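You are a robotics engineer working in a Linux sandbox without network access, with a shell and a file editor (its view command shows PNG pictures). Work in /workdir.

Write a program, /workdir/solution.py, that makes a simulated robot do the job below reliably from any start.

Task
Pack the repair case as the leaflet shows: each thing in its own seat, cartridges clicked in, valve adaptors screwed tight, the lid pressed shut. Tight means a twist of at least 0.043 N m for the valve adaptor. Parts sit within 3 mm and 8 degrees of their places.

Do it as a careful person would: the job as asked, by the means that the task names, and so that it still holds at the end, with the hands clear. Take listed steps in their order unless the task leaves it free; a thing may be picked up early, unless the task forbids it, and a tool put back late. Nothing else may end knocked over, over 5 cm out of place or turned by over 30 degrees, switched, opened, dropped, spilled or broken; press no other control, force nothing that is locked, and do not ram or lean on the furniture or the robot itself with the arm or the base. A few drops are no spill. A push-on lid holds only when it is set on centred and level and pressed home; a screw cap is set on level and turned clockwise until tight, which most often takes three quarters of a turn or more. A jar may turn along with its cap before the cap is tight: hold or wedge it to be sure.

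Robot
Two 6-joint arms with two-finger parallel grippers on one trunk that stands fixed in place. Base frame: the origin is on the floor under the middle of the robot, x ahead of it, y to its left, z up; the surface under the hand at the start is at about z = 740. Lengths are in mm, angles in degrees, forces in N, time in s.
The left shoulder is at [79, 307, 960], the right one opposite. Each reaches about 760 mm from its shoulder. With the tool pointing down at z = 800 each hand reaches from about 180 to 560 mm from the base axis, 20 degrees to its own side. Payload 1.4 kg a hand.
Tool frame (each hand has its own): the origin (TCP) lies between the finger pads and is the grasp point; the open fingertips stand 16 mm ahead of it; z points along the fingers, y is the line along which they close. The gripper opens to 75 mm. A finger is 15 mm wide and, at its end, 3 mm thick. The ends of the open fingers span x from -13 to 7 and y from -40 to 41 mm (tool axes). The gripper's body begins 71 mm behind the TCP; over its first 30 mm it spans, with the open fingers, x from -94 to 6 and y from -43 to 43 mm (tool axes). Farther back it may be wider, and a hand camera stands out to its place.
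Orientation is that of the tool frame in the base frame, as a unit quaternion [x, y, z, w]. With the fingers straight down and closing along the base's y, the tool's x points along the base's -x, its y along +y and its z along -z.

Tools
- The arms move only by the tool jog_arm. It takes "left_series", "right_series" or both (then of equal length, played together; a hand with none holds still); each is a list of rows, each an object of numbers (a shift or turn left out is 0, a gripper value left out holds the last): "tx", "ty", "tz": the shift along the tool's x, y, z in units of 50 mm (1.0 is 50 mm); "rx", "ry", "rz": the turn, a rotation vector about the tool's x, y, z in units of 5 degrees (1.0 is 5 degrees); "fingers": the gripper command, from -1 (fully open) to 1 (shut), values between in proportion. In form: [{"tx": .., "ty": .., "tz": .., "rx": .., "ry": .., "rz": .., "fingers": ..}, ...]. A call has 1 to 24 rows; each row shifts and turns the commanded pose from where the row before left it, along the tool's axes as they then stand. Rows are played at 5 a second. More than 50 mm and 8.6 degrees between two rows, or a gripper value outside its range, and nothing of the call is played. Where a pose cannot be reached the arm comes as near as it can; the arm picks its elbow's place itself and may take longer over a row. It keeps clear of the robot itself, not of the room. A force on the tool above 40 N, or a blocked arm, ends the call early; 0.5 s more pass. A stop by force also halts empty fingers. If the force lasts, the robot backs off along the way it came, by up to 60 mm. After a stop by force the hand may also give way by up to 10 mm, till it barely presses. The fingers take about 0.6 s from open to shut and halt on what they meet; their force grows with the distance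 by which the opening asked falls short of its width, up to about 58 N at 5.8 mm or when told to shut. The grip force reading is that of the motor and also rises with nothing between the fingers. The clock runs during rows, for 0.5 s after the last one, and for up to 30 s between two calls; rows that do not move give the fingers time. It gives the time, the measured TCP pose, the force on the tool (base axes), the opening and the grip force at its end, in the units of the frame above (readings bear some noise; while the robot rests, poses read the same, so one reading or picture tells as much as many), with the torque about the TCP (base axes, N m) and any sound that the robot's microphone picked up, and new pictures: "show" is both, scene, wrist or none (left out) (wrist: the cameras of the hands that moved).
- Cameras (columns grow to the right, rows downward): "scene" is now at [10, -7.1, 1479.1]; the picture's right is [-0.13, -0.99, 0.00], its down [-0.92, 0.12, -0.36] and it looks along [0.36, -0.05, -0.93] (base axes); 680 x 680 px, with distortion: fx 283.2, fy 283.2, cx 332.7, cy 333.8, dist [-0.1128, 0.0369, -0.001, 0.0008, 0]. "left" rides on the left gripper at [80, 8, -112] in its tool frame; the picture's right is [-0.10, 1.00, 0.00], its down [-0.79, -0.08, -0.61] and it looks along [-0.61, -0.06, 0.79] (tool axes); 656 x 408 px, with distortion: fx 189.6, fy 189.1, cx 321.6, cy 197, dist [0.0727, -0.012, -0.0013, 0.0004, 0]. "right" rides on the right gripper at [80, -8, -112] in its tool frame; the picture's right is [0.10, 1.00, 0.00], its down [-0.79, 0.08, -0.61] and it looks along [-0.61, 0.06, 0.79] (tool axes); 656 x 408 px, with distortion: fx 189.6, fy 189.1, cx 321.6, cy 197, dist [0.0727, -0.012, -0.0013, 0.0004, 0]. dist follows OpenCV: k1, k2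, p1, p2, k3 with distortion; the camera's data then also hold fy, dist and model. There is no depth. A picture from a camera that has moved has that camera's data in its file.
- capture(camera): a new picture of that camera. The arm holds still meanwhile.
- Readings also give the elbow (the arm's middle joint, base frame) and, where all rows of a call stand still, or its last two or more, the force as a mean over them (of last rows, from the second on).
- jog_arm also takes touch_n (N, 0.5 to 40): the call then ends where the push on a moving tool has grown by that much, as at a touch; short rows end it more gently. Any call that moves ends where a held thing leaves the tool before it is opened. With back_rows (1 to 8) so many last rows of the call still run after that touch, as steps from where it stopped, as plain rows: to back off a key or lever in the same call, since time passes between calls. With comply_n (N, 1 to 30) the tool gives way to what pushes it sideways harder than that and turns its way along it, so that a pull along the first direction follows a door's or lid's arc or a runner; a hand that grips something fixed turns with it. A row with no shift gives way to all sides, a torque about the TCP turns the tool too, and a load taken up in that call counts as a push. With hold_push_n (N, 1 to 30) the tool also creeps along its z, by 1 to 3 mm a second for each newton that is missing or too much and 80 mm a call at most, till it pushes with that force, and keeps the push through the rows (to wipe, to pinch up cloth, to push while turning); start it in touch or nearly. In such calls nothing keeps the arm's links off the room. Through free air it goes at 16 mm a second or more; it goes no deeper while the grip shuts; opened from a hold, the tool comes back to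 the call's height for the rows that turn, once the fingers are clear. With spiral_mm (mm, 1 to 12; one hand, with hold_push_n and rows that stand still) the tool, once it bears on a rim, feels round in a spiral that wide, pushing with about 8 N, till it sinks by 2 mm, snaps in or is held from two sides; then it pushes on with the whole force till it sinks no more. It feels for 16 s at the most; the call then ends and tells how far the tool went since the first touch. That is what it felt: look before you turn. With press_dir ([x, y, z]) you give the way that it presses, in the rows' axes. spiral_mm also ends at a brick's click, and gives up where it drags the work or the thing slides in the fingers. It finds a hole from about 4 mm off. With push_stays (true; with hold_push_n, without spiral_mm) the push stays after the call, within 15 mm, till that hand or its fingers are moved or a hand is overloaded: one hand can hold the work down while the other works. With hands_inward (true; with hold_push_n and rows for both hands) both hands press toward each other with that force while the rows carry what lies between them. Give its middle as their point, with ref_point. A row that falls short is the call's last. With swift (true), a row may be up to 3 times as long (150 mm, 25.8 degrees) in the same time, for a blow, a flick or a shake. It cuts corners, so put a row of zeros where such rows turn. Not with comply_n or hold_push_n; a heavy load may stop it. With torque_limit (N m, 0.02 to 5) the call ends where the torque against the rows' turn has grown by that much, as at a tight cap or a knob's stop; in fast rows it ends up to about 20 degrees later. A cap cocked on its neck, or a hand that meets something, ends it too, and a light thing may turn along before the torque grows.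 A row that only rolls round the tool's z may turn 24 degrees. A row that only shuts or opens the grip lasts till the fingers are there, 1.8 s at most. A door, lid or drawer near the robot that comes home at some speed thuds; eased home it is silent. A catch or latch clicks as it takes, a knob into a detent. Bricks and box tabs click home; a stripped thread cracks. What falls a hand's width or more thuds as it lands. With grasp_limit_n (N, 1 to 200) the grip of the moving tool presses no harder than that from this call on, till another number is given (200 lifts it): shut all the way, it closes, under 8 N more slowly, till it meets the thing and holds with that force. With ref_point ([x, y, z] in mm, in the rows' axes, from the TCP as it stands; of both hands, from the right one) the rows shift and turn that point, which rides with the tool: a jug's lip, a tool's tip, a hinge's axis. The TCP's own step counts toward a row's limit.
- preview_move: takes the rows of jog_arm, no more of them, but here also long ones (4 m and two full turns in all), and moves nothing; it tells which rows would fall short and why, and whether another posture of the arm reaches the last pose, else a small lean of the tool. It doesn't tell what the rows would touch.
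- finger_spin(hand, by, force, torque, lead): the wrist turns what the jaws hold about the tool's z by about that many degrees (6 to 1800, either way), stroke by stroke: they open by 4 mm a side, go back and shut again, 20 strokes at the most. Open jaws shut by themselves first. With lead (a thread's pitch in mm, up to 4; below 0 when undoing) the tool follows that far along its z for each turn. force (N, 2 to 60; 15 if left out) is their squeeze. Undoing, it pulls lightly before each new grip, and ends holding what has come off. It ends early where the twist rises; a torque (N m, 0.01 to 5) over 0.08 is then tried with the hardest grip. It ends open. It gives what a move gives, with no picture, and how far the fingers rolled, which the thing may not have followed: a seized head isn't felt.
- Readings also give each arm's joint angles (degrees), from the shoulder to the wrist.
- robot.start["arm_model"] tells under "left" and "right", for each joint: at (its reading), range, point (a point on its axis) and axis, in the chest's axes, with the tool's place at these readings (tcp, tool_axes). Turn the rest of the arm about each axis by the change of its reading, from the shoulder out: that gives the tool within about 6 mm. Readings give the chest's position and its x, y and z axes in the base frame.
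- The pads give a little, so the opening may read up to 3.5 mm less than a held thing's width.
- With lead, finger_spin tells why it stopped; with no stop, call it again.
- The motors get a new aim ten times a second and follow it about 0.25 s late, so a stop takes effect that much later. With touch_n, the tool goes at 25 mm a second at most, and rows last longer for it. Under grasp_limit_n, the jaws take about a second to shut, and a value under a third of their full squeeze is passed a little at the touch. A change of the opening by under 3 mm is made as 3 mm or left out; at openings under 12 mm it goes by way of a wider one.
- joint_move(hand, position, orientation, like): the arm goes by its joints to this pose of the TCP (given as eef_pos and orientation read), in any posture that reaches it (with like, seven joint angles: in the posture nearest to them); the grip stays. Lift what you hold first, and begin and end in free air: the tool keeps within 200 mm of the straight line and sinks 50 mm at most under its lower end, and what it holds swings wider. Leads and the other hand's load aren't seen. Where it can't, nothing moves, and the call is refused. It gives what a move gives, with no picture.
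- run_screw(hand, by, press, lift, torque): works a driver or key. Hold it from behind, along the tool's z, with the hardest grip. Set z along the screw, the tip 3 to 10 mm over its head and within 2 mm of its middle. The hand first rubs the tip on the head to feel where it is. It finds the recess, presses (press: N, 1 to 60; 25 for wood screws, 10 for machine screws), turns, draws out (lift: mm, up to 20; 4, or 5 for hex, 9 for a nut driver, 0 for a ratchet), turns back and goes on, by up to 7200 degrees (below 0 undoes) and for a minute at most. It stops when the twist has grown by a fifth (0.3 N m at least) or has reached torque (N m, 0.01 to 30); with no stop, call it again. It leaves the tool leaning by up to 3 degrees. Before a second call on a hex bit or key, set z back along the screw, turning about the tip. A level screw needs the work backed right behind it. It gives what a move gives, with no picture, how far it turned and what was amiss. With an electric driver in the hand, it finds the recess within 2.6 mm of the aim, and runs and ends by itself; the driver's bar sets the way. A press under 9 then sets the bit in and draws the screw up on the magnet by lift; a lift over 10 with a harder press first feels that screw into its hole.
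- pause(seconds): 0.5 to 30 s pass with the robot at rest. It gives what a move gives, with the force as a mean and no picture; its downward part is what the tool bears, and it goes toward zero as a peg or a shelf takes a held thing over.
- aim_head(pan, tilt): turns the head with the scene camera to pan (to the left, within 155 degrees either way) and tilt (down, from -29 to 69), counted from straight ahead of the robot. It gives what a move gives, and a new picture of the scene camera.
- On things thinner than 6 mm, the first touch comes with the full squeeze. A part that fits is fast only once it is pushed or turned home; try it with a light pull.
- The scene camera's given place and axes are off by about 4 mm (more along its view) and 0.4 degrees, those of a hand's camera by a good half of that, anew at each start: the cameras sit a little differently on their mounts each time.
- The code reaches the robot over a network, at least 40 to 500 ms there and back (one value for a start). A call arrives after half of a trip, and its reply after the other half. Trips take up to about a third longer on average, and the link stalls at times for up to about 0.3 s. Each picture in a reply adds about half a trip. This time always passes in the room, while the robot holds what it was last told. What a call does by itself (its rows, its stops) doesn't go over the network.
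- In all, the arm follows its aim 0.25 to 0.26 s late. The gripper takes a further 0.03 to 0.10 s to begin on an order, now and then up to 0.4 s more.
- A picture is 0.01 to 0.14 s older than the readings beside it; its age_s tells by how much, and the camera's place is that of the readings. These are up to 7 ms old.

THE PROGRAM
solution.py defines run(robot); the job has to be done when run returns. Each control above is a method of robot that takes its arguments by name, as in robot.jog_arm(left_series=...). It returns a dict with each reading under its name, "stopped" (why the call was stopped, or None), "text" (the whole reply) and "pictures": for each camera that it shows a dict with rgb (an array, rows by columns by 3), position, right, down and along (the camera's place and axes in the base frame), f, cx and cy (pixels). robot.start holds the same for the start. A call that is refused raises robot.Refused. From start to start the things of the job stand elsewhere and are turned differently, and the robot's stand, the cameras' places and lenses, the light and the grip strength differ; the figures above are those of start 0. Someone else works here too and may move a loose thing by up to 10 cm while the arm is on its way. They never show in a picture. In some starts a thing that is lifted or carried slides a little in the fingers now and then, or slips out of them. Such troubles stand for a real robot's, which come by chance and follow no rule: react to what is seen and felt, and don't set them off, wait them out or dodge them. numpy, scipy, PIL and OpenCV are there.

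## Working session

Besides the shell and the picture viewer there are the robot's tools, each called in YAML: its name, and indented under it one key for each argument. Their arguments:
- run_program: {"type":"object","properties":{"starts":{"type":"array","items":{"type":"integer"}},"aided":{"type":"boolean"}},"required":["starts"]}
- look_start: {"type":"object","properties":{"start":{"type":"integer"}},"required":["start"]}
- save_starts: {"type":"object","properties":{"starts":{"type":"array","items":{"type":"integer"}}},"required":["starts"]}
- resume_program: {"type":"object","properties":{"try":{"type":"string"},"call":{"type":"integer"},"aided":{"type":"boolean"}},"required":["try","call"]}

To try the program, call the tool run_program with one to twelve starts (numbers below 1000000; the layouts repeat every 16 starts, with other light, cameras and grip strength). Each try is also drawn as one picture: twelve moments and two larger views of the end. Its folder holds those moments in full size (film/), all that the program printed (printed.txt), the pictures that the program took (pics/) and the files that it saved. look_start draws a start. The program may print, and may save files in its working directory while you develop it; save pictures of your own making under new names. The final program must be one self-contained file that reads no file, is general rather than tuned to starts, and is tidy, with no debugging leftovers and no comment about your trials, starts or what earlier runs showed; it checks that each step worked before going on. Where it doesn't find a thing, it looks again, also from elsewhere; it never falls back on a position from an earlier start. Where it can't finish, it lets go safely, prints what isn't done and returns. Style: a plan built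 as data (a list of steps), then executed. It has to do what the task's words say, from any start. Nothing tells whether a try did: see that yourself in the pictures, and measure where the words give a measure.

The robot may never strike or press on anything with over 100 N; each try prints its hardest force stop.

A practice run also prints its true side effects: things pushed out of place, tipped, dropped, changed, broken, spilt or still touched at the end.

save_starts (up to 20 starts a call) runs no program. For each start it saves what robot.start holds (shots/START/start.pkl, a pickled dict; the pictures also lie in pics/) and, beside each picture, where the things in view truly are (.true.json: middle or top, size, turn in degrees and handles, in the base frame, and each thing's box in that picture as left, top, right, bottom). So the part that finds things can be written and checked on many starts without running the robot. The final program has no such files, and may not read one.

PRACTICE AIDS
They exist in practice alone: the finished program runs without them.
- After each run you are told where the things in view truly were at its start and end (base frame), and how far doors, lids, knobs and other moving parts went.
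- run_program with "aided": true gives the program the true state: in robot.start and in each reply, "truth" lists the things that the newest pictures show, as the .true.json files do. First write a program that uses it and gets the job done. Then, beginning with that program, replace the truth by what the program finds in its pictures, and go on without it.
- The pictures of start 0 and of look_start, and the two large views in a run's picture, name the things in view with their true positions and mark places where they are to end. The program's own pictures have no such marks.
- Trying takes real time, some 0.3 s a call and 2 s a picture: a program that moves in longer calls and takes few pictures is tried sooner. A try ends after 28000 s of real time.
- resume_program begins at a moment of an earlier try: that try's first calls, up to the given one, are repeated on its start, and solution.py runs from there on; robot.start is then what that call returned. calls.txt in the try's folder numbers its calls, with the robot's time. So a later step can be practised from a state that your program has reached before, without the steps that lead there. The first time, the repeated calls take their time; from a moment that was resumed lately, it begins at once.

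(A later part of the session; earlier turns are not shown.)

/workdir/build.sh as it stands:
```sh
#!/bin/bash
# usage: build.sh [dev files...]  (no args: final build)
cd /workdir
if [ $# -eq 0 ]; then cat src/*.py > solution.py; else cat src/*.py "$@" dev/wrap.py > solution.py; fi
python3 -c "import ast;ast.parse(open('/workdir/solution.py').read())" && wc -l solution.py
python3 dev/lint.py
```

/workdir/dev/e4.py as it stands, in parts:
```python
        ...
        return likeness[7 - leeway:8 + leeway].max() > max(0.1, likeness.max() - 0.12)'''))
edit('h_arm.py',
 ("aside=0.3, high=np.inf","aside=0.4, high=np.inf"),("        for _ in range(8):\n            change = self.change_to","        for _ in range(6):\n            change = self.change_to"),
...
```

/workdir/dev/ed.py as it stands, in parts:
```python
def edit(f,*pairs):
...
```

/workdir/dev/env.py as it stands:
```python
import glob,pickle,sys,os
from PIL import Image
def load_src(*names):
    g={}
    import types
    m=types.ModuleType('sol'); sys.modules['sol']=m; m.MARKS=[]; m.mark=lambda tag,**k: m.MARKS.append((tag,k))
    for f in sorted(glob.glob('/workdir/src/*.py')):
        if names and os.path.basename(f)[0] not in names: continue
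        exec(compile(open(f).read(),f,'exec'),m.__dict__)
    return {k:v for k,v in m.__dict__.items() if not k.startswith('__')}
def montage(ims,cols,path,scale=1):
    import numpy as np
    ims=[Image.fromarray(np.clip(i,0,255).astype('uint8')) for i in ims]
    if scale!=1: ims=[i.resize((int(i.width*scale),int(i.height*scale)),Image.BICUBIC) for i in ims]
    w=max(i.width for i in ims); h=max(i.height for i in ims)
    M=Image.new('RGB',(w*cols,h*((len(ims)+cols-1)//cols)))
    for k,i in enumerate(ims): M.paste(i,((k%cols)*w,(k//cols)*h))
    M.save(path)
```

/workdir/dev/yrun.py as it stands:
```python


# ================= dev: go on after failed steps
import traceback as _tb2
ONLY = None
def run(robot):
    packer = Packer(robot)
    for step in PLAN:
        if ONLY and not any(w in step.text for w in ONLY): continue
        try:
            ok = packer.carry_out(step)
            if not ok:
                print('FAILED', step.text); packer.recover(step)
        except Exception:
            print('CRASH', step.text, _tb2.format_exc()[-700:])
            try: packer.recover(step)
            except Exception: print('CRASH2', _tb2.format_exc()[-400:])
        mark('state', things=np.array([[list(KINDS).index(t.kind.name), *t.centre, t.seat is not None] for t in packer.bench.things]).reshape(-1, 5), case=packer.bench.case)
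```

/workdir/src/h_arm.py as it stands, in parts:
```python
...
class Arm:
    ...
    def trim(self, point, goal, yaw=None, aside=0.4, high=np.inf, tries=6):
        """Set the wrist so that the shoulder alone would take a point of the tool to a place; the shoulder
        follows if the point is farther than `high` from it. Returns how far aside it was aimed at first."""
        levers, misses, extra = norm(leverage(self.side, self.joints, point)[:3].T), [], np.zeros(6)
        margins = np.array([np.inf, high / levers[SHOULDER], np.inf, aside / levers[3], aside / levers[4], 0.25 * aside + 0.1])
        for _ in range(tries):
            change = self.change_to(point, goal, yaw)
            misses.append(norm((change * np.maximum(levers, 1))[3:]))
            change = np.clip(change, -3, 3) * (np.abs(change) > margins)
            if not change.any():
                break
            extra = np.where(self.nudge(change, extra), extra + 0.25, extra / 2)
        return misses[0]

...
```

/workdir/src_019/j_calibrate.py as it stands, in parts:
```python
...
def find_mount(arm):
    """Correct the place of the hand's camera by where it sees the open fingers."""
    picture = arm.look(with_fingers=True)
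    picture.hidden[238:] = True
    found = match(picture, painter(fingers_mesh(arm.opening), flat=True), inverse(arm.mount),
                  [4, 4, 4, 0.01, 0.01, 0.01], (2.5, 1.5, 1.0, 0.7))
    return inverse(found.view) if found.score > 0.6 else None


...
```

```bash
cd /workdir/dev; cat > e5.py <<'EOF'
from ed import edit
edit('j_calibrate.py',("if found.score > 0.6 else None","if found.score > 0.6 else arm.mount"))
edit('h_arm.py',("""            if not change.any():
                break
            extra""","""            if not (change.any() and self.in_step):
                break
            extra"""))
edit('/workdir/dev/yrun.py',("        if ONLY and not","        if len(robot.log) > 2300: print('BUDGET', step.text); break\n        if ONLY and not"))
EOF
python3 e5.py; cd ..; ./build.sh dev/yrun.py
```

```text
2400 solution.py
```

run_program:
  starts: [5,11,13,1]
  aided: true

```text
start 5: the program ran to its end; ended at 2675 s after 1050 calls; force stops 0; side effects: none; picture: runs/021_start5/film.png
truly, at the start (base frame, mm): repair case middle [490.0, -100.0, 751.0], turned -90.0 degrees; tyre lever middle [375.0, 189.0, 746.0], turned -134.0 degrees; tyre lever middle [590.0, 406.0, 746.0], turned -98.0 degrees; tyre lever middle [648.0, 231.0, 746.0], turned -42.0 degrees; rim tape middle [543.0, 223.0, 748.0], turned 16.0 degrees; patch tin middle [377.0, 312.0, 749.0], turned -61.0 degrees; round spoke key middle [583.0, 120.0, 746.0], turned -132.0 degrees; brake pad middle [737.0, 235.0, 747.0], turned -1.0 degrees; brake pad middle [478.0, 379.0, 747.0], turned 45.0 degrees; glue pot middle [356.0, -95.0, 755.0], turned -115.0 degrees; marking chalk middle [327.0, 96.0, 755.0], turned -172.0 degrees; inflator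 head middle [513.0, 111.0, 755.0], turned 108.0 degrees; lamp cell middle [422.0, 257.0, 755.0], turned 159.0 degrees; gas cartridge middle [507.0, -290.0, 751.0], turned 178.0 degrees; gas cartridge middle [390.0, -538.0, 751.0], turned 72.0 degrees; valve adaptor middle [353.0, -199.0, 747.0], turned -31.0 degrees
truly, at the end (base frame, mm): repair case middle [396.0, 77.0, 751.0], turned -92.0 degrees; tyre lever middle [459.0, 150.0, 752.0], turned -92.0 degrees; tyre lever middle [428.0, 151.0, 752.0], turned -92.0 degrees; tyre lever middle [397.0, 152.0, 752.0], turned -93.0 degrees; rim tape middle [350.0, 186.0, 754.0], turned -104.0 degrees; patch tin middle [348.0, 130.0, 755.0], turned 162.0 degrees; round spoke key middle [342.0, 80.0, 752.0], turned -75.0 degrees; brake pad middle [343.0, 17.0, 753.0], turned 88.0 degrees; brake pad middle [344.0, 43.0, 753.0], turned 88.0 degrees; glue pot middle [333.0, -15.0, 761.0], turned -103.0 degrees; marking chalk middle [330.0, -44.0, 761.0], turned -54.0 degrees; inflator head middle [372.0, -14.0, 761.0], turned -103.0 degrees; lamp cell middle [456.0, -43.0, 761.0], turned -91.0 degrees; lamp cell middle [429.0, -42.0, 761.0], turned -68.0 degrees; gas cartridge middle [414.0, 34.0, 759.0], turned -92.0 degrees; gas cartridge middle [452.0, 32.0, 759.0], turned -91.0 degrees
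real 2666 cpu 139

start 11: the program ran to its end; ended at 3912 s after 1814 calls; force stops 2, the hardest at 57 N; side effects: none; picture: runs/021_start11/film.png
truly, at the start (base frame, mm): repair case middle [380.0, -153.0, 751.0], turned -93.0 degrees; tyre lever middle [278.0, 275.0, 746.0], turned -30.0 degrees; tyre lever middle [423.0, 114.0, 746.0], turned 3.0 degrees; tyre lever middle [533.0, -87.0, 746.0], turned 101.0 degrees; rim tape middle [564.0, 312.0, 748.0], turned 156.0 degrees; patch tin middle [447.0, 58.0, 749.0], turned -118.0 degrees; round spoke key middle [235.0, -42.0, 746.0], turned -104.0 degrees; brake pad middle [435.0, 255.0, 747.0], turned -144.0 degrees; brake pad middle [327.0, 92.0, 747.0], turned -123.0 degrees; glue pot middle [267.0, 48.0, 755.0], turned 3.0 degrees; marking chalk middle [587.0, 128.0, 755.0], turned 21.0 degrees; inflator head middle [429.0, 312.0, 755.0], turned -150.0 degrees; lamp cell middle [226.0, 92.0, 755.0], turned 27.0 degrees; lamp cell middle [556.0, 234.0, 755.0], turned -77.0 degrees; gas cartridge middle [230.0, -213.0, 751.0], turned -120.0 degrees; gas cartridge middle [342.0, -452.0, 751.0], turned 83.0 degrees
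truly, at the end (base frame, mm): repair case middle [410.0, -78.0, 751.0], turned -95.0 degrees; tyre lever middle [477.0, -7.0, 752.0], turned -95.0 degrees; tyre lever middle [447.0, -4.0, 752.0], turned -95.0 degrees; tyre lever middle [416.0, -2.0, 752.0], turned -95.0 degrees; rim tape middle [369.0, 35.0, 754.0], turned 77.0 degrees; patch tin middle [364.0, -21.0, 754.0], turned -138.0 degrees; round spoke key middle [356.0, -71.0, 752.0], turned -85.0 degrees; brake pad middle [354.0, -136.0, 753.0], turned 85.0 degrees; brake pad middle [356.0, -109.0, 756.0], turned -95.0 degrees; glue pot middle [348.0, -165.0, 762.0], turned -33.0 degrees; marking chalk middle [321.0, -188.0, 752.0], turned 173.0 degrees; inflator head middle [381.0, -167.0, 761.0], turned -80.0 degrees; lamp cell middle [463.0, -201.0, 761.0], turned -129.0 degrees; lamp cell middle [436.0, -199.0, 761.0], turned 162.0 degrees; gas cartridge middle [425.0, -121.0, 759.0], turned -94.0 degrees; gas cartridge middle [463.0, -125.0, 759.0], turned -95.0 degrees
stand in chalk: the chalk does not go into its seat
stand in glue pot: the arm was stopped
press on lid: the case is not where it was
press on lid: the lid does not go into its seat
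press on lid: the case is not where it was
press on lid: the case is not where it was
press on lid: the case is not where it was
press on lid: the case is not where it was
FAILED press on lid
real 5151 cpu 244

start 13: the program ran to its end; ended at 6250 s after 2350 calls; force stops 3, the hardest at 44 N; side effects: yard sports bottle tipped; rk gas2 on the floor; yard sports bottle on the floor; yard sports bottle was pushed out of place; picture: runs/021_start13/film.png
truly, at the start (base frame, mm): repair case middle [390.0, -100.0, 751.0], turned -90.0 degrees; tyre lever middle [478.0, 356.0, 746.0], turned 0.0 degrees; tyre lever middle [322.0, 207.0, 746.0], turned 24.0 degrees; tyre lever middle [500.0, 240.0, 746.0], turned -3.0 degrees; rim tape middle [535.0, -128.0, 748.0], turned -87.0 degrees; patch tin middle [573.0, 179.0, 749.0], turned -99.0 degrees; round spoke key middle [415.0, 298.0, 746.0], turned -50.0 degrees; brake pad middle [686.0, 221.0, 747.0], turned 63.0 degrees; brake pad middle [390.0, 120.0, 747.0], turned -130.0 degrees; glue pot middle [284.0, 99.0, 755.0], turned 36.0 degrees; marking chalk middle [551.0, 17.0, 755.0], turned 32.0 degrees; inflator head middle [245.0, -47.0, 755.0], turned -78.0 degrees; lamp cell middle [307.0, 393.0, 755.0], turned 121.0 degrees; lamp cell middle [490.0, 76.0, 755.0], turned -26.0 degrees; gas cartridge middle [300.0, -413.0, 751.0], turned 70.0 degrees; gas cartridge middle [298.0, -527.0, 751.0], turned -173.0 degrees
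truly, at the end (base frame, mm): repair case middle [406.0, -379.0, 751.0], turned 97.0 degrees; tyre lever middle [353.0, -463.0, 755.0], turned 96.0 degrees; tyre lever middle [388.0, -458.0, 752.0], turned 97.0 degrees; tyre lever middle [418.0, -454.0, 752.0], turned 97.0 degrees; rim tape middle [470.0, -479.0, 754.0], turned -108.0 degrees; patch tin middle [463.0, -424.0, 755.0], turned -177.0 degrees; round spoke key middle [459.0, -374.0, 752.0], turned -145.0 degrees; brake pad middle [446.0, -311.0, 753.0], turned -82.0 degrees; brake pad middle [450.0, -337.0, 753.0], turned 98.0 degrees; lamp cell middle [327.0, -270.0, 761.0], turned -127.0 degrees; lamp cell middle [492.0, -232.0, 755.0], turned 129.0 degrees; gas cartridge middle [385.0, -364.0, 759.0], turned 104.0 degrees; gas cartridge middle [176.0, -572.0, 11.0], turned 0.0 degrees; valve adaptor middle [413.0, -256.0, 760.0], turned -102.0 degrees; valve adaptor middle [382.0, -260.0, 760.0], turned 59.0 degrees; case lid middle [491.0, -85.0, 771.0], turned 87.0 degrees
click in cartridge 1: the cartridge cannot be brought over its seat
click in cartridge 1: the cartridge is not where it was
click in cartridge 1: the case is not where it was
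click in cartridge 1: the cartridge cannot get to its seat as it is held
click in cartridge 1: the cartridge has left the fingers
click in cartridge 1: the case is not where it was
FAILED click in cartridge 1
click in cartridge 2: the cartridge is not where it was
click in cartridge 2: the cartridge does not show
click in cartridge 2: the cartridge does not show
click in cartridge 2: the cartridge does not show
click in cartridge 2: the cartridge does not show
click in cartridge 2: the cartridge does not show
FAILED click in cartridge 2
lay in rim tape: the rim tape does not show
lay in brake pad 1: the brake pad does not go into its seat
lay in brake pad 1: the case is not where it was
screw on valve adaptor 1: the fingers missed the valve adaptor
stand in lamp cell 1: the arm was stopped
stand in lamp cell 2: the lamp cell is not where it was
stand in lamp cell 2: the fingers missed the lamp cell
stand in lamp cell 2: the lid is not where it was
stand in lamp cell 2: the fingers missed the lamp cell
stand in lamp cell 2: the lamp cell does not go into its seat
stand in lamp cell 2: the lamp cell is not where it was
FAILED stand in lamp cell 2
stand in inflator head: the fingers missed the inflator head
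stand in inflator head: the fingers missed the inflator head
stand in inflator head: the inflator head is not where it was
stand in inflator head: the inflator head is not where it was
stand in inflator head: the inflator head is not where it was
stand in inflator head: the inflator head is not where it was
FAILED stand in inflator head
stand in chalk: the chalk is not where it was
stand in chalk: the chalk is not where it was
stand in chalk: the chalk is not where it was
stand in chalk: the chalk is not where it was
stand in chalk: the chalk is out of reach
stand in chalk: the fingers missed the chalk
FAILED stand in chalk
stand in glue pot: the glue pot does not show
stand in glue pot: the glue pot does not show
stand in glue pot: the glue pot does not show
stand in glue pot: the glue pot does not show
stand in glue pot: the glue pot does not show
stand in glue pot: the glue pot does not show
FAILED stand in glue pot
BUDGET press on lid
real 5892 cpu 754

start 1: the program ran to its end; ended at 5719 s after 2316 calls; force stops 1, the hardest at 47 N; side effects: rk adaptor2 on the floor; picture: runs/021_start1/film.png
truly, at the start (base frame, mm): repair case middle [485.0, -157.0, 751.0], turned 97.0 degrees; tyre lever middle [516.0, 113.0, 746.0], turned 6.0 degrees; tyre lever middle [448.0, 282.0, 746.0], turned -87.0 degrees; tyre lever middle [776.0, 146.0, 746.0], turned 39.0 degrees; rim tape middle [391.0, 139.0, 748.0], turned 40.0 degrees; patch tin middle [375.0, 245.0, 749.0], turned 156.0 degrees; round spoke key middle [684.0, 113.0, 746.0], turned 84.0 degrees; brake pad middle [663.0, -40.0, 747.0], turned -83.0 degrees; brake pad middle [451.0, 57.0, 747.0], turned -163.0 degrees; glue pot middle [320.0, 168.0, 755.0], turned 129.0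 degrees; marking chalk middle [323.0, 342.0, 755.0], turned -164.0 degrees; inflator head middle [349.0, -108.0, 755.0], turned -49.0 degrees; lamp cell middle [388.0, 79.0, 755.0], turned -69.0 degrees; lamp cell middle [568.0, 195.0, 755.0], turned 170.0 degrees; gas cartridge middle [391.0, -406.0, 751.0], turned -74.0 degrees; gas cartridge middle [375.0, -574.0, 751.0], turned 145.0 degrees
truly, at the end (base frame, mm): repair case middle [331.0, -398.0, 759.0], turned -49.0 degrees; tyre lever middle [324.0, -301.0, 760.0], turned -49.0 degrees; tyre lever middle [301.0, -321.0, 754.0], turned -49.0 degrees; tyre lever middle [279.0, -342.0, 749.0], turned -49.0 degrees; rim tape middle [436.0, 21.0, 748.0], turned 40.0 degrees; patch tin middle [463.0, -42.0, 749.0], turned -53.0 degrees; round spoke key middle [495.0, -124.0, 746.0], turned 69.0 degrees; brake pad middle [663.0, -40.0, 747.0], turned -83.0 degrees; brake pad middle [364.0, 108.0, 747.0], turned -151.0 degrees; glue pot middle [320.0, 168.0, 755.0], turned 129.0 degrees; marking chalk middle [323.0, 342.0, 755.0], turned -164.0 degrees; lamp cell middle [388.0, 79.0, 755.0], turned -69.0 degrees; lamp cell middle [568.0, 195.0, 755.0], turned 170.0 degrees; gas cartridge middle [370.0, -417.0, 776.0], turned -50.0 degrees; gas cartridge middle [398.0, -391.0, 783.0], turned -49.0 degrees; case lid middle [545.0, -498.0, 771.0], turned 91.0 degrees
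 the cartridge does not come to hand
FAILED click in cartridge 2
lay in spoke key: the fingers missed the spoke key
lay in spoke key: the spoke key is not where it was
lay in spoke key: the spoke key is not where it was
lay in spoke key: the spoke key is not where it was
lay in spoke key: the spoke key is not where it was
lay in spoke key: the case is not where it was
FAILED lay in spoke key
lay in patch tin: the case is not where it was
lay in patch tin: the case is not where it was
lay in patch tin: the case is not where it was
lay in patch tin: the case is not where it was
lay in patch tin: the case is not where it was
lay in patch tin: the case is not where it was
FAILED lay in patch tin
lay in rim tape: the case is not where it was
lay in rim tape: the case is not where it was
lay in rim tape: the case is not where it was
lay in rim tape: the case is not where it was
lay in rim tape: the case is not where it was
lay in rim tape: the case is not where it was
FAILED lay in rim tape
lay in brake pad 1: the case is not where it was
lay in brake pad 1: the case is not where it was
lay in brake pad 1: the case is not where it was
lay in brake pad 1: the case is not where it was
lay in brake pad 1: the case is not where it was
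lay in brake pad 1: the case is not where it was
FAILED lay in brake pad 1
lay in brake pad 2: the case is not where it was
lay in brake pad 2: the case is not where it was
lay in brake pad 2: the case is not where it was
lay in brake pad 2: the case is not where it was
lay in brake pad 2: the case is not where it was
lay in brake pad 2: the case is not where it was
FAILED lay in brake pad 2
screw on valve adaptor 1: the valve adaptor is not where it was
screw on valve adaptor 1: the valve adaptor is not where it was
screw on valve adaptor 1: the valve adaptor is not where it was
screw on valve adaptor 1: the valve adaptor is not where it was
screw on valve adaptor 1: the arm was stopped
screw on valve adaptor 1: the valve adaptor is not where it was
FAILED screw on valve adaptor 1
screw on valve adaptor 2: the valve adaptor is not where it was
screw on valve adaptor 2: the valve adaptor is not where it was
screw on valve adaptor 2: the valve adaptor is not where it was
screw on valve adaptor 2: the valve adaptor is not where it was
screw on valve adaptor 2: the valve adaptor is not where it was
screw on valve adaptor 2: the valve adaptor is not where it was
FAILED screw on valve adaptor 2
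BUDGET stand in lamp cell 1
real 5392 cpu 933
```

```bash
cd /workdir; ls runs/021_start*; cd dev; python3 show.py ../runs/021_start5 -q | cut -c1-900
```

```text
runs/021_start1:
calls.txt
film
film.png
log.pkl
notes.pkl
pics
printed.txt
solution.py

runs/021_start11:
calls.txt
film
film.png
log.pkl
notes.pkl
pics
printed.txt
solution.py

runs/021_start13:
calls.txt
film
film.png
log.pkl
notes.pkl
pics
printed.txt
solution.py

runs/021_start5:
calls.txt
film
film.png
log.pkl
notes.pkl
pics
printed.txt
solution.py

begin0 kind=look round | 
begin56 kind=bring the case near | goal56 change=-181 -101 .0 place=395 75 | plan56 kind=glue pot cost=9.8 side=right tilt=.0 | plan72 kind=rim tape cost=9.9 side=left tilt=.0 | plan96 kind=chalk cost=10.5 side=left tilt=.0 | plan118 kind=blue lever cost=10.7 side=left tilt=.0 | plan137 kind=inflator head cost=10.8 side=left tilt=.0 | plan159 kind=valve adaptor cost=19.4 side=right tilt=45 | closed186 opening=2.3 off=.4 -.3 .5 | dragged187 short=-7.8 -7.0 1.2 | dragged189 short=-3.5 -6.1 1.4 | dragged191 short=-3.7 -3.2 1.9 | 
begin194 kind=lay in green lever | plan194 kind=green lever cost=17.1 side=left direct tilt=38 | shoved233 depth=.8 went=3.3 3.3 -1.5 past=.8 .7 corner=-1.0 1.0 | sunk235 elbow=111 lean=38 gaps=-4.4 -4.1 off=-.9 .0 -.2 -.3 -.1 .2 | packed238 score=.6 off=-2.1 -.6 .4 | 
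begin238 kind=lay in yellow lever | plan238 kind=yellow lever cost=17.4 side=left tilt=15.0 | plan260 kind=yellow lever cost=2.6 side=left direct tilt=.0 | shoved287 depth=2.2 went=2.0 .2 -.2 past=.2 .4 corner=1.0 -1.0 | sunk289 elbow=89 lean=.8 gaps=-4.9 -4.7 off=.7 -.2 -.7 -.2 -.1 .7 | packed292 score=.7 off=.5 -.6 -1.8 | 
begin292 kind=lay in blue lever | plan292 kind=blue lever cost=1.6 side=left direct tilt=.0 | shoved313 depth=1.1 went=3.5 2.2 -.2 past=.9 .9 corner=1.0 -1.0 | sunk315 elbow=77 lean=.5 gaps=-5.4 -4.6 off=.8 -.3 -.9 -.1 -.4 .6 | packed318 score=.5 off=-.5 -.7 1.0 | 
begin318 kind=click in cartridge 1 | plan318 kind=cartridge cost=5.3 side=right direct tilt=15.0 | sunk347 elbow=59 lean=12.5 gaps=-13.7 -12.7 off=1.7 -.7 .7 .6 -1.1 .1 | packed356 score=.6 off=.2 -.5 -.0 | 
begin356 kind=click in cartridge 2 | plan356 kind=cartridge cost=3.5 side=right direct tilt=7.5 | sunk376 elbow=63 lean=7.2 gaps=-14.8 -14.1 off=2.3 -1.6 -.6 -.8 -.7 -.1 | packed385 score=.7 off=.2 -.5 -.5 | 
begin385 kind=lay in spoke key | plan385 kind=spoke key cost=11.2 side=left direct tilt=30 | sunk417 elbow=122 lean=29 gaps=-14.2 -13.3 off=-.2 1.4 .1 .5 1.7 -1.3 | packed420 score=.4 off=1.2 -1.0 -3.2 | 
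begin420 kind=lay in patch tin | plan420 kind=patch tin cost=1.4 side=left direct tilt=.0 | sunk445 elbow=109 lean=1.6 gaps=-6.4 -6.2 off=.1 -.8 -1.8 -.2 .4 .5 | packed448 score=.7 off=-.7 -1.1 -.7 | 
begin448 kind=lay in rim tape | plan448 kind=rim tape cost=1.5 side=left direct tilt=.0 | held473 -0.01/0.27@1 | sunk473 elbow=114 lean=3.1 gaps=-11.5 -10.6 off=-.0 -.1 -1.4 -1.0 .8 .2 | packed476 score=.9 off=.2 1.1 -2.2 | 
begin476 kind=lay in brake pad 1 | plan476 kind=brake pad cost=1.8 side=left direct tilt=.0 | sunk499 elbow=85 lean=1.6 gaps=-1.6 -1.5 off=.8 -1.1 3.0 .3 -.1 -.0 | sunk506 elbow=85 lean=1.5 gaps=-1.5 -1.4 off=.9 -.6 3.1 .4 .0 -.0 | sunk512 elbow=85 lean=1.4 gaps=-3.0 -2.8 off=1.6 -.2 1.6 .5 .1 -.0 | packed515 score=.6 off=.6 -.1 -1.3 | 
begin515 kind=lay in brake pad 2 | plan515 kind=brake pad cost=38 side=left tilt=53 | plan530 kind=brake pad cost=1.6 side=left direct tilt=.0 | sunk559 elbow=77 lean=2.6 gaps=-1.9 -1.5 off=.7 -.5 2.8 -.0 -.4 -.1 | sunk569 elbow=77 lean=2.5 gaps=-1.5 -1.3 off=1.3 -.3 3.1 -.1 -.3 -.1 | sunk575 elbow=77 lean=1.9 gaps=1.3 1.5 off=-.1 -.2 5.9 -.1 .3 .1 | sunk579 elbow=77 lean=2.3 gaps=-3.8 -3.7 off=.5 -.3 .7 -.2 -.1 .1 | packed582 score=.6 off=-.1 -.2 -2.1 | 
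begin582 kind=screw on valve adaptor 1 | plan582 kind=valve adaptor cost=1.4 side=right direct tilt=.0 | sunk607 elbow=89 lean=2.3 gaps=-4.5 -4.2 off=-.5 .2 .2 .1 1.1 -.1 | twist610 turns=.5 stopped=None tips=15.0 moment=5.0 | closed617 opening=13.6 off=1.5 -.8 1.1 | twist619 turns=1.2 stopped=None tips=15.9 moment=3.0 | closed628 opening=13.8 off=-.3 -.2 -1.4 | twist630 turns=1.8 stopped=None tips=13.2 moment=7.0 | closed637 opening=13.8 off=.7 -.4 .2 | twist639 turns=2.4 stopped=None tips=14.5 moment=-1.0 | closed646 opening=13.6 off=.6 -.7 1.1 | twist648 turns=3.0 stopped=None tips=14.8 moment=6.0 | closed655 opening=13.6 off=1.5 -1.6 .4 | twist657 turns=3.7 stopped=None tips=13.6 moment=4.0 | closed664 opening=13.8 off=1.2 -.4 .2 | twist666 turns=4.3 stopped=None tips=12.8 moment=9.0 | closed673 opening=13.8 off=.2 -.1 .1 | twist675 turns=4.9 stopped=None tips=12.7 moment=4.0 | close
begin713 kind=screw on valve adaptor 2 | plan713 kind=valve adaptor cost=18.7 side=right tilt=30 | plan731 kind=valve adaptor cost=1.4 side=right direct tilt=.0 | sunk754 elbow=94 lean=2.1 gaps=-4.4 -4.3 off=.0 .3 .1 -.1 -.3 -.6 | twist757 turns=.5 stopped=None tips=14.6 moment=5.0 | closed764 opening=13.6 off=1.2 -.8 1.5 | twist766 turns=1.2 stopped=None tips=16.8 moment=7.0 | closed773 opening=13.8 off=1.4 -.7 1.2 | twist775 turns=1.8 stopped=None tips=15.8 moment=7.0 | closed782 opening=13.8 off=.7 -.4 .9 | twist784 turns=2.4 stopped=None tips=15.1 moment=4.0 | closed791 opening=13.6 off=1.2 -.2 .9 | twist793 turns=3.0 stopped=None tips=14.6 moment=3.0 | closed800 opening=13.6 off=.2 -.0 .4 | twist802 turns=3.7 stopped=None tips=13.6 moment=5.0 | closed809 opening=13.8 off=.7 -.3 .7 | twist811 turns=4.3 stopped=None tips=13.4 moment=9.0 | closed818 opening=13.8 off=.4 .1 .3 | twist820
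begin858 kind=stand in lamp cell 1 | plan858 kind=lamp cell cost=7.6 side=left direct tilt=23 | sunk887 elbow=65 lean=22 gaps=-9.3 -9.0 off=-.1 -.2 -.2 -1.4 .8 -.6 | packed890 score=.5 off=-.5 .1 -1.1 | 
begin890 kind=stand in lamp cell 2 | plan890 kind=lamp cell cost=3.9 side=left direct tilt=7.5 | sunk915 elbow=59 lean=8.1 gaps=-10.7 -10.7 off=.4 -.1 -1.7 .0 .1 .6 | packed918 score=.7 off=.4 -1.1 .4 | 
begin918 kind=stand in inflator head | plan918 kind=inflator head cost=1.6 side=left direct tilt=.0 | sunk942 elbow=76 lean=1.2 gaps=-9.6 -9.4 off=-.5 -.2 -2.4 -.8 .2 .5 | packed945 score=.8 off=-1.1 1.3 .1 | 
begin945 kind=stand in chalk | plan945 kind=chalk cost=1.4 side=left direct tilt=.0 | held970 -0.10/0.25@-2 | sunk970 elbow=77 lean=1.5 gaps=-12.3 -12.1 off=-.3 -.6 -3.2 -1.2 .4 .5 | packed973 score=.8 off=-.5 -.1 -1.8 | 
begin973 kind=stand in glue pot | plan973 kind=glue pot cost=1.4 side=right direct tilt=.0 | sunk999 elbow=99 lean=.4 gaps=-9.1 -8.7 off=.3 .5 -1.9 -1.0 -.8 -.9 | packed1002 score=.8 off=-.8 .8 -.8 | 
begin1002 kind=press on lid | plan1002 kind=lid cost=13.2 side=right direct tilt=30 | held1023 0.08/0.23@2 | lid1023 score=91 change=1.4 .2 -.8 | held1025 -0.02/0.28@-2 | lid1025 score=91 change=1.3 -.1 -1.1 | shoved1032 depth=3.0 went=.4 1.7 .5 past=-.0 .9 corner=1.0 -1.0 | held1034 0.14/0.27@3 | lid1034 score=85 change=.8 2.4 .4 | sunk1034 elbow=84 lean=30 gaps=-7.0 .6 off=-2.2 1.1 5.2 -.2 1.4 -.3 | packed1045 score=.9 off=-5.8 .8 -2.6 | 
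begin1045 kind=stand clear | 
```

View /workdir/runs/021_start5/film.png

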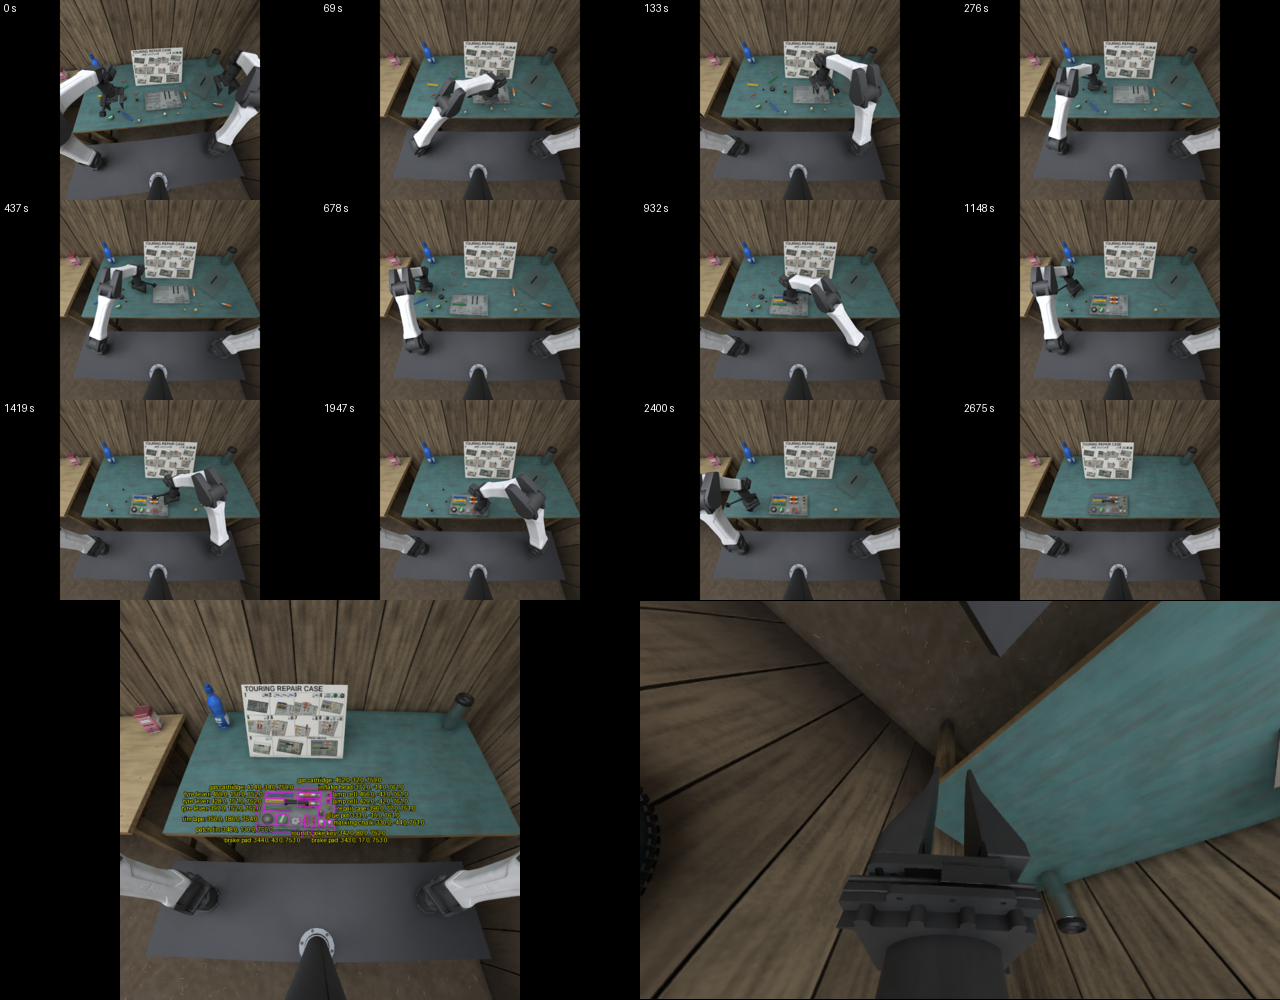

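```bash
cd /workdir/dev; python3 show.py ../runs/021_start11 -q | sed 's/closed[0-9]* opening=13[^|]*| //g; s/stopped=None//g' | cut -c1-2300
```

```text
begin0 kind=look round | 
begin58 kind=bring the case near | goal58 change=-47 -2.4 -.0 place=380 -105 | plan58 kind=patch tin cost=9.9 side=left tilt=.0 | closed82 opening=2.2 off=.1 .6 .4 | dragged83 short=-4.0 .1 .5 | 
begin86 kind=lay in green lever | plan86 kind=green lever cost=5.6 side=right direct tilt=.0 | shoved113 depth=2.0 went=2.6 2.9 -.8 past=1.1 .9 corner=-1.0 -1.0 | sunk115 elbow=80 lean=1.2 gaps=-4.7 -3.9 off=-.6 -.9 -.2 -.0 -.4 -.1 | packed118 score=.6 off=.7 -1.6 1.6 | 
begin118 kind=lay in yellow lever | plan118 kind=yellow lever cost=3.4 side=left direct tilt=7.5 | shoved150 depth=1.2 went=3.3 2.7 -.0 past=-.6 1.4 corner=1.0 -1.0 | sunk152 elbow=61 lean=7.7 gaps=-3.5 -3.3 off=-.5 .1 .7 .9 .0 .1 | packed155 score=.7 off=.4 -.2 -1.7 | 
begin155 kind=lay in blue lever | plan155 kind=blue lever cost=15.7 side=left tilt=7.5 | plan174 kind=blue lever cost=6.1 side=left direct tilt=15.0 | shoved200 depth=2.3 went=3.7 2.3 -.2 past=1.3 .1 corner=-1.0 -1.0 | sunk202 elbow=56 lean=14.5 gaps=-3.9 -3.4 off=-1.5 .2 .5 .0 .3 -.3 | packed205 score=.6 off=-.6 .1 -.9 | 
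begin205 kind=click in cartridge 1 | plan205 kind=cartridge cost=1.7 side=right direct tilt=.0 | sunk228 elbow=92 lean=1.1 gaps=-15.2 -14.9 off=1.3 -1.7 -1.3 -.9 -.4 -.0 | packed237 score=.7 off=.5 -.6 .0 | 
begin237 kind=click in cartridge 2 | plan237 kind=cartridge cost=5.8 side=right direct tilt=15.0 | sunk271 elbow=93 lean=14.1 gaps=-14.2 -13.5 off=-.1 -1.1 -.1 -.1 -.8 .3 | packed278 score=.7 off=.2 -1.1 .1 | 
begin278 kind=lay in spoke key | plan278 kind=spoke key cost=1.5 side=right direct tilt=.0 | sunk297 elbow=112 lean=2.9 gaps=-15.2 -14.6 off=-.1 .0 -1.1 -1.1 .4 -.2 | packed300 score=.6 off=.1 -1.3 .7 | 
begin300 kind=lay in patch tin | plan300 kind=patch tin cost=1.5 side=left direct tilt=.0 | sunk322 elbow=78 lean=.9 gaps=-5.5 -5.1 off=.2 -.9 -.8 -.4 -.5 .4 | packed325 score=.7 off=-.7 -.9 -.9 | 
begin325 kind=lay in rim tape | plan325 kind=rim tape cost=2.2 side=left direct tilt=.0 | held349 0.07/0.45@-1 | sunk349 elbow=94 lean=1.0 gaps=-12.9 -12.6 off=-.6 2.3 -3.1 .2 .3 .5 | packed352 score=.9 off=.3 .0 -1.0 | 
begin352 kind=lay in brake pad 1 | plan352 kind=brake pad cost=1.7 side=right direct tilt=.0 | sunk377 elbow=113 lean=2.4 gaps=-2.1 -1.8 off=.6 .6 2.5 .9 -.2 .1 | sunk382 elbow=112 lean=2.1 gaps=2.2 2.3 off=-1.1 -.9 6.7 .5 .0 -.1 | sunk390 elbow=112 lean=2.8 gaps=-2.0 -1.4 off=1.2 .4 2.8 .6 -.7 -.1 | sunk399 elbow=112 lean=1.8 gaps=1.6 1.9 off=-1.9 -1.0 6.3 .3 .3 -.1 | sunk410 elbow=112 lean=2.9 gaps=-1.0 -.4 off=.4 .7 3.8 .8 -.7 -.1 | sunk423 elbow=112 lean=3.0 gaps=-3.8 -3.1 off=1.3 .4 1.1 .7 -.8 -.1 | packed426 score=.6 off=.5 .0 -1.5 | 
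begin426 kind=lay in brake pad 2 | plan426 kind=brake pad cost=9.9 side=left direct tilt=23 | sunk457 elbow=89 lean=41 gaps=1.2 1.9 off=.1 -.7 6.0 .6 -.8 -.0 | sunk466 elbow=89 lean=40 gaps=-1.6 -.6 off=-.2 .4 3.4 1.7 -1.0 .0 | held481 0.14/0.46@1 | sunk481 elbow=89 lean=41 gaps=2.0 2.8 off=1.9 -1.1 6.9 -.0 -1.2 -.2 | held497 0.03/0.28@4 | sunk497 elbow=89 lean=39 gaps=-3.9 -3.0 off=-.8 .5 1.0 2.1 -.6 .0 | packed500 score=.8 off=-.4 -.3 -.7 | 
begin500 kind=screw on valve adaptor 1 | plan500 kind=valve adaptor cost=27 side=right tilt=.0 | plan517 kind=valve adaptor cost=18.6 side=right tilt=30 | plan537 kind=valve adaptor cost=1.2 side=right direct tilt=.0 | sunk557 elbow=115 lean=2.5 gaps=-4.6 -4.3 off=.1 -.3 .0 .6 .8 -.6 | twist560 turns=.5  tips=16.3 moment=8.0 | twist569 turns=1.1  tips=15.4 moment=2.0 | twist578 turns=1.7  tips=13.8 moment=5.0 | twist587 turns=2.4  tips=13.3 moment=7.0 | twist596 turns=3.0  tips=13.9 moment=3.0 | twist607 turns=3.6  tips=14.1 moment=9.0 | twist618 turns=4.2  tips=12.2 moment=1.0 | twist627 turns=4.9  tips=12.2 moment=6.0 | twist636 turns=5.5  tips=13.2 moment=9.0 | twist645 turns=6.1  tips=11.2 moment=11.0 | twist653 turns=6.1 stopped=stopped in row 3 (right hand): the torque gre tips=13.4 moment=-16.0 | twist662 turns=6.1 stopped=stopped in row 3 (right hand): the torque gre tips=13.5 moment=-14.0 | packed665 score=.6 off=-.7 -1.6 -1.9 | 
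begin665 kind=screw on valve adaptor 2 | plan665 kind=valve adaptor cost=27 side=right tilt=.0 | plan683 kind=valve adaptor cost=18.6 side=right tilt=30 | plan703 kind=valve adaptor cost=1.3 side=right direct tilt=.0 | sunk730 elbow=124 lean=.5 gaps=-4.0 -3.9 off=.4 .3 .6 .3 -.5 -.7 | twist733 turns=.5  tips=15.4 moment=4.0 | twist744 turns=1.1  tips=15.2 moment=2.0 | twist755 turns=1.7  tips=14.0 moment=5.0 | twist764 turns=2.4  tips=13.3 moment=3.0 | twist773 turns=3.0  tips=13.7 moment=.0 | twist782 turns=3.6  tips=12.9 moment=7.0 | twist791 turns=4.2  tips=13.4 moment=5.0 | twist802 turns=4.9  tips=11.5 moment=10.0 | twist811 turns=5.5  tips=12.0 moment=8.0 | twist820 turns=6.1  tips=11.8 moment=9.0 | twist828 turns=6.2 stopped=stopped in row 5 (right hand): the torque gre tips=12.5 moment=-15.0 | twist837 turns=6.2 stopped=stopped in row 3 (right hand): the torque gre tips=12.9 moment=-15.0 | packed840 score=.5 off=-1.1 .9 -2.7 | 
begin840 kind=stand in lamp cell 1 | plan840 kind=lamp cell cost=1.5 side=right direct tilt=.0 | sunk863 elbow=96 lean=2.1 gaps=-10.3 -10.1 off=.7 .2 -1.2 .6 -1.1 .1 | packed866 score=.6 off=.7 -.9 -1.2 | 
begin866 kind=stand in lamp cell 2 | plan866 kind=lamp cell cost=10.8 side=left tilt=.0 | plan883 kind=lamp cell cost=1.6 side=right direct tilt=.0 | sunk910 elbow=105 lean=4.0 gaps=-10.6 -10.5 off=-.3 -.7 -1.6 -.9 -.2 -.3 | packed913 score=.8 off=.5 -1.2 .4 | 
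begin913 kind=stand in inflator head | plan913 kind=inflator head cost=10.2 side=left tilt=.0 | plan919 kind=inflator head cost=10.3 side=left tilt=.0 | plan934 kind=inflator head cost=1.6 side=right direct tilt=.0 | sunk958 elbow=118 lean=3.2 gaps=-8.2 -8.1 off=-.0 .3 -1.0 .2 .0 .0 | packed961 score=.9 off=-1.3 .7 .5 | 
begin961 kind=stand in chalk | plan961 kind=chalk cost=12.3 side=left direct tilt=30 | sunk990 elbow=72 lean=39 gaps=3.5 3.8 off=4.2 -2.2 12.6 -.0 -1.4 .3 | sunk999 elbow=72 lean=39 gaps=3.4 3.7 off=4.7 -.9 12.5 .3 -1.3 .5 | sunk1016 elbow=72 lean=39 gaps=3.4 3.6 off=4.5 -1.4 12.5 .2 -1.4 .4 | sunk1023 elbow=72 lean=38 gaps=3.0 3.1 off=.5 -.7 12.0 .3 -.4 .3 | sunk1036 elbow=72 lean=39 gaps=3.1 3.4 off=4.2 -.5 12.2 .4 -1.4 .5 | sunk1047 elbow=72 lean=39 gaps=3.1 3.5 off=5.1 -2.5 12.3 -.1 -1.7 .2 | sunk1056 elbow=72 lean=40 gaps=3.0 3.4 off=6.9 -2.3 12.2 -.0 -2.0 .4 | held1063 0.25/0.46@1 | sunk1063 elbow=72 lean=38 gaps=1.5 1.6 off=-1.2 -.1 10.6 .4 -.2 .3 | trouble1064 why=the chalk does not go into its seat | follow1074 score=.8 change=-.8 1.4 .0 -.0 -.0 .3 | plan1074 kind=chalk cost=13.0 side=left direct tilt=30 | held1102 0.04/0.35@6 | sunk1102 elbow=75 lean=42 gaps=2.3 2.6 off=4.7 -4.2 11.4 -.3 -1.2 1.0 | held1104 0.30/0.55@1 | sunk1118 elbow=92 lean=53 gaps=.7 .9 off=3.1 -1.0 9.8 -.0 -1.1 1.3 | held1130 -0.03/0.11@-4 | sunk1130 elbow=96 lean=51 gaps=-.1 .2 off=-2.2 1.9 9.0 1.1 .5 2.0 | sunk1146 elbow=56 lean=28 gaps=2.0 2.3 off=2.8 -2.3 11.1 -.2 -1.4 -1.0 | sunk1157 elbow=57 lean=28 gaps=1.2 1.3 off=.7 -2.2 10.2 -.0 -.5 -1.2 | sunk1168 elbow=56 lean=27 gaps=-.9 -.7 off=1.4 -.2 8.2 1.0 -.3 -1.0 | sunk1182 elbow=57 lean=26 gaps=-9.9 -9.7 off=-3.7 .6 -.8 .8 .7 -1.4 | packed1185 score=.2 off=-3.8 -.7 .6 | 
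begin1185 kind=stand in glue pot | plan1185 kind=glue pot cost=1.4 side=right direct tilt=.0 | trouble1190 why=the arm was stopped | follow1197 score=.8 change=.3 .5 .0 -.0 -.0 .1 | plan1197 kind=glue pot cost=1.4 side=right direct tilt=.0 | sunk1218 elbow=126 lean=2.8 gaps=-8.1 -7.9 off=-.3 -.5 -1.0 -.4 .4 -.1 | packed1221 score=.8 off=-.3 -1.0 -1.7 | 
begin1221 kind=press on lid | plan1221 kind=lid cost=6.2 side=right direct tilt=15.0 | held1237 -0.10/0.33@-6 | lid1237 score=87 change=-1.4 -3.3 -.3 | held1239 0.07/0.15@-2 | lid1239 score=86 change=-3.0 -.9 .7 | held1241 -0.06/0.13@-2 | lid1241 score=82 change=-1.7 -1.3 -.3 | shoved1244 depth=4.3 went=.4 -.2 .3 past=-.2 -.2 corner=-1.0 1.0 | case1246 0.52 [-.3 -.7 -.9 .5 -.3 -.2] | held1246 -0.11/0.34@-5 | lid1246 score=87 change=-1.8 -4.5 1.2 | sunk1246 elbow=106 lean=14.5 gaps=-5.0 2.7 off=.4 -.1 7.3 1.1 .9 -.6 | held1248 -0.05/0.28@-4 | lid1248 score=87 change=-2.4 -4.7 1.9 | held1250 -0.05/0.26@-4 | lid1250 score=83 change=-2.3 -3.6 1.1 | held1253 -0.04/0.27@-4 | lid1253 score=85 change=-1.7 -4.3 1.0 | shoved1259 depth=3.5 went=1.3 1.9 1.0 past=1.3 4.3 corner=-1.0 1.0 | held1261 -0.17/0.34@-4 | lid1261 score=85 change=-.5 -4.4 -.2 | sunk1261 elbow=108 lean=14.8 gaps=.2 5.9 off=-3.1 7.7 11.5 .7 -.7 -.6 | held1263 -0.22/0.30@-4 | lid1263 score=87 change=-2.4 -5.0 1.9 | held1265 -0.15/0.24@-4 | lid1265 score=84 change=-1.7 -3.6 .5 | shoved1272 depth=1.8 went=4.8 4.5 2.8 past=5.2 .1 corner=-1.0 1.0 | held1274 -0.13/0.38@-4 | lid1274 score=83 change=-.9 -3.9 -.0 | sunk1274 elbow=108 lean=14.8 gaps=.0 7.4 off=-4.0 8.0 12.1 1.7 -.5 .2 | held1276 -0.13/0.25@-4 | lid1276 score=86 change=-2.5 -4.3 1.7 | held1278 -0.10/0.28@-4 | lid1278 score=82 change=-2.1 -2.9 .7 | shoved1283 depth=2.2 went=4.8 4.7 2.5 past=.1 -1.7 corner=-1.0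 1.0 | case1285 0.58 [-.7 -1.1 -1.3 .3 .1 .3] | held1285 -0.24/0.47@-5 | lid1285 score=87 change=-1.4 -2.8 -.1 | sunk1285 elbow=106 lean=14.5 gaps=1.6 7.2 off=-2.8 -.8 12.8 1.2 -.4 -1.4 | held1287 -0.23/0.36@-5 | lid1287 score=82 change=-1.8 -2.5 .2 | held1289 -0.24/0.34@-5 | lid1289 score=83 change=-2.1 -2.4 .3 | held1292 -0.23/0.32@-5 | lid1292 score=86 change=-2.0 -3.3 .6 | shoved1298 depth=.5 went=2.2 3.6 1.5 past=3.2 5.9 corner=-1.0 1.0 | case1300 0.58 [.1 -.1 -.7 -.5 -.2 -.1] | held1300 -0.15/0.37@-4 | lid1300 score=87 change=-1.5 -4.1 .8 | sunk1300 elbow=109 lean=14.5 gaps=1.8 4.5 off=-4.0 6.9 11.5 -.3 .4 .1 | held1302 -0.13/0.27@-4 | lid1302 score=88 change=-2.4 -4.8 1.9 | held1304 -0.08/0.27@-4 | lid1304 score=86 change=-2.8 -4.6 2.1 | held1306 -0.03/0.29@-4 | lid1306 score=85 change=-2.7 -4.5 2.0 | shoved1312 depth=1.8 went=6.1 6.7Traceback (most recent call last):
  File "/workdir/dev/show.py", line 20, in <module>
    for t,s in lines(sys.argv[1]):
               ~~~~~^^^^^^^^^^^^^
  File "/workdir/dev/show.py", line 16, in lines
    else: s=f"{t}{i} "+' '.join((f'{a}={b}' if isinstance(b,str) or isinstance(b,list) and a!='gaps' else a*bool(b) if isinstance(b,(bool,np.bool_)) else f'{a}={f(b)}') for a,b in k.items() if not(isinstance(b,np.ndarray) and b.ndim>1) and a not in('sways','side'if t!='plan' else '','kind' if t in('height','packed') else ''))
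                       ~~~~~~~~^^^^^^^^^^^^^^^^^^^^^^^^^^^^^^^^^^^^^^^^^^^^^^^^^^^^^^^^^^^^^^^^^^^^^^^^^^^^^^^^^^^^^^^^^^^^^^^^^^^^^^^^^^^^^^^^^^^^^^^^^^^^^^^^^^^^^^^^^^^^^^^^^^^^^^^^^^^^^^^^^^^^^^^^^^^^^^^^^^^^^^^^^^^^^^^^^^^^^^^^^^^^^^^^^^^^^^^^^^^^^^^^^^^^^^^^^^^^^^^^^^^^^^^^^^^^^^^^^^^^^^^^^^^^^^^^^^^^^^^^^^^^^^^^^^^^^^^^
  File "/workdir/dev/show.py", line 16, in <genexpr>
    else: s=f"{t}{i} "+' '.join((f'{a}={b}' if isinstance(b,str) or isinstance(b,list) and a!='gaps' else a*bool(b) if isinstance(b,(bool,np.bool_)) else f'{a}={f(b)}') for a,b in k.items() if not(isinstance(b,np.ndarray) and b.ndim>1) and a not in('sways','side'if t!='plan' else '','kind' if t in('height','packed') else ''))
                                                                                                                                                                 ~^^^
  File "/workdir/dev/show.py", line 5, in f
    def f(b): return ' '.join(f'{x:.1f}'.replace('0.','.') if abs(x)<1 else f'{x:.1f}' if abs(x)<20 else f'{x:.0f}' for x in np.ravel(b))
                     ~~~~~~~~^^^^^^^^^^^^^^^^^^^^^^^^^^^^^^^^^^^^^^^^^^^^^^^^^^^^^^^^^^^^^^^^^^^^^^^^^^^^^^^^^^^^^^^^^^^^^^^^^^^^^^^^^^^^
  File "/workdir/dev/show.py", line 5, in <genexpr>
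    def f(b): return ' '.join(f'{x:.1f}'.replace('0.','.') if abs(x)<1 else f'{x:.1f}' if abs(x)<20 else f'{x:.0f}' for x in np.ravel(b))
                                                              ~~~^^^
TypeError: bad operand type for abs(): 'NoneType'
```

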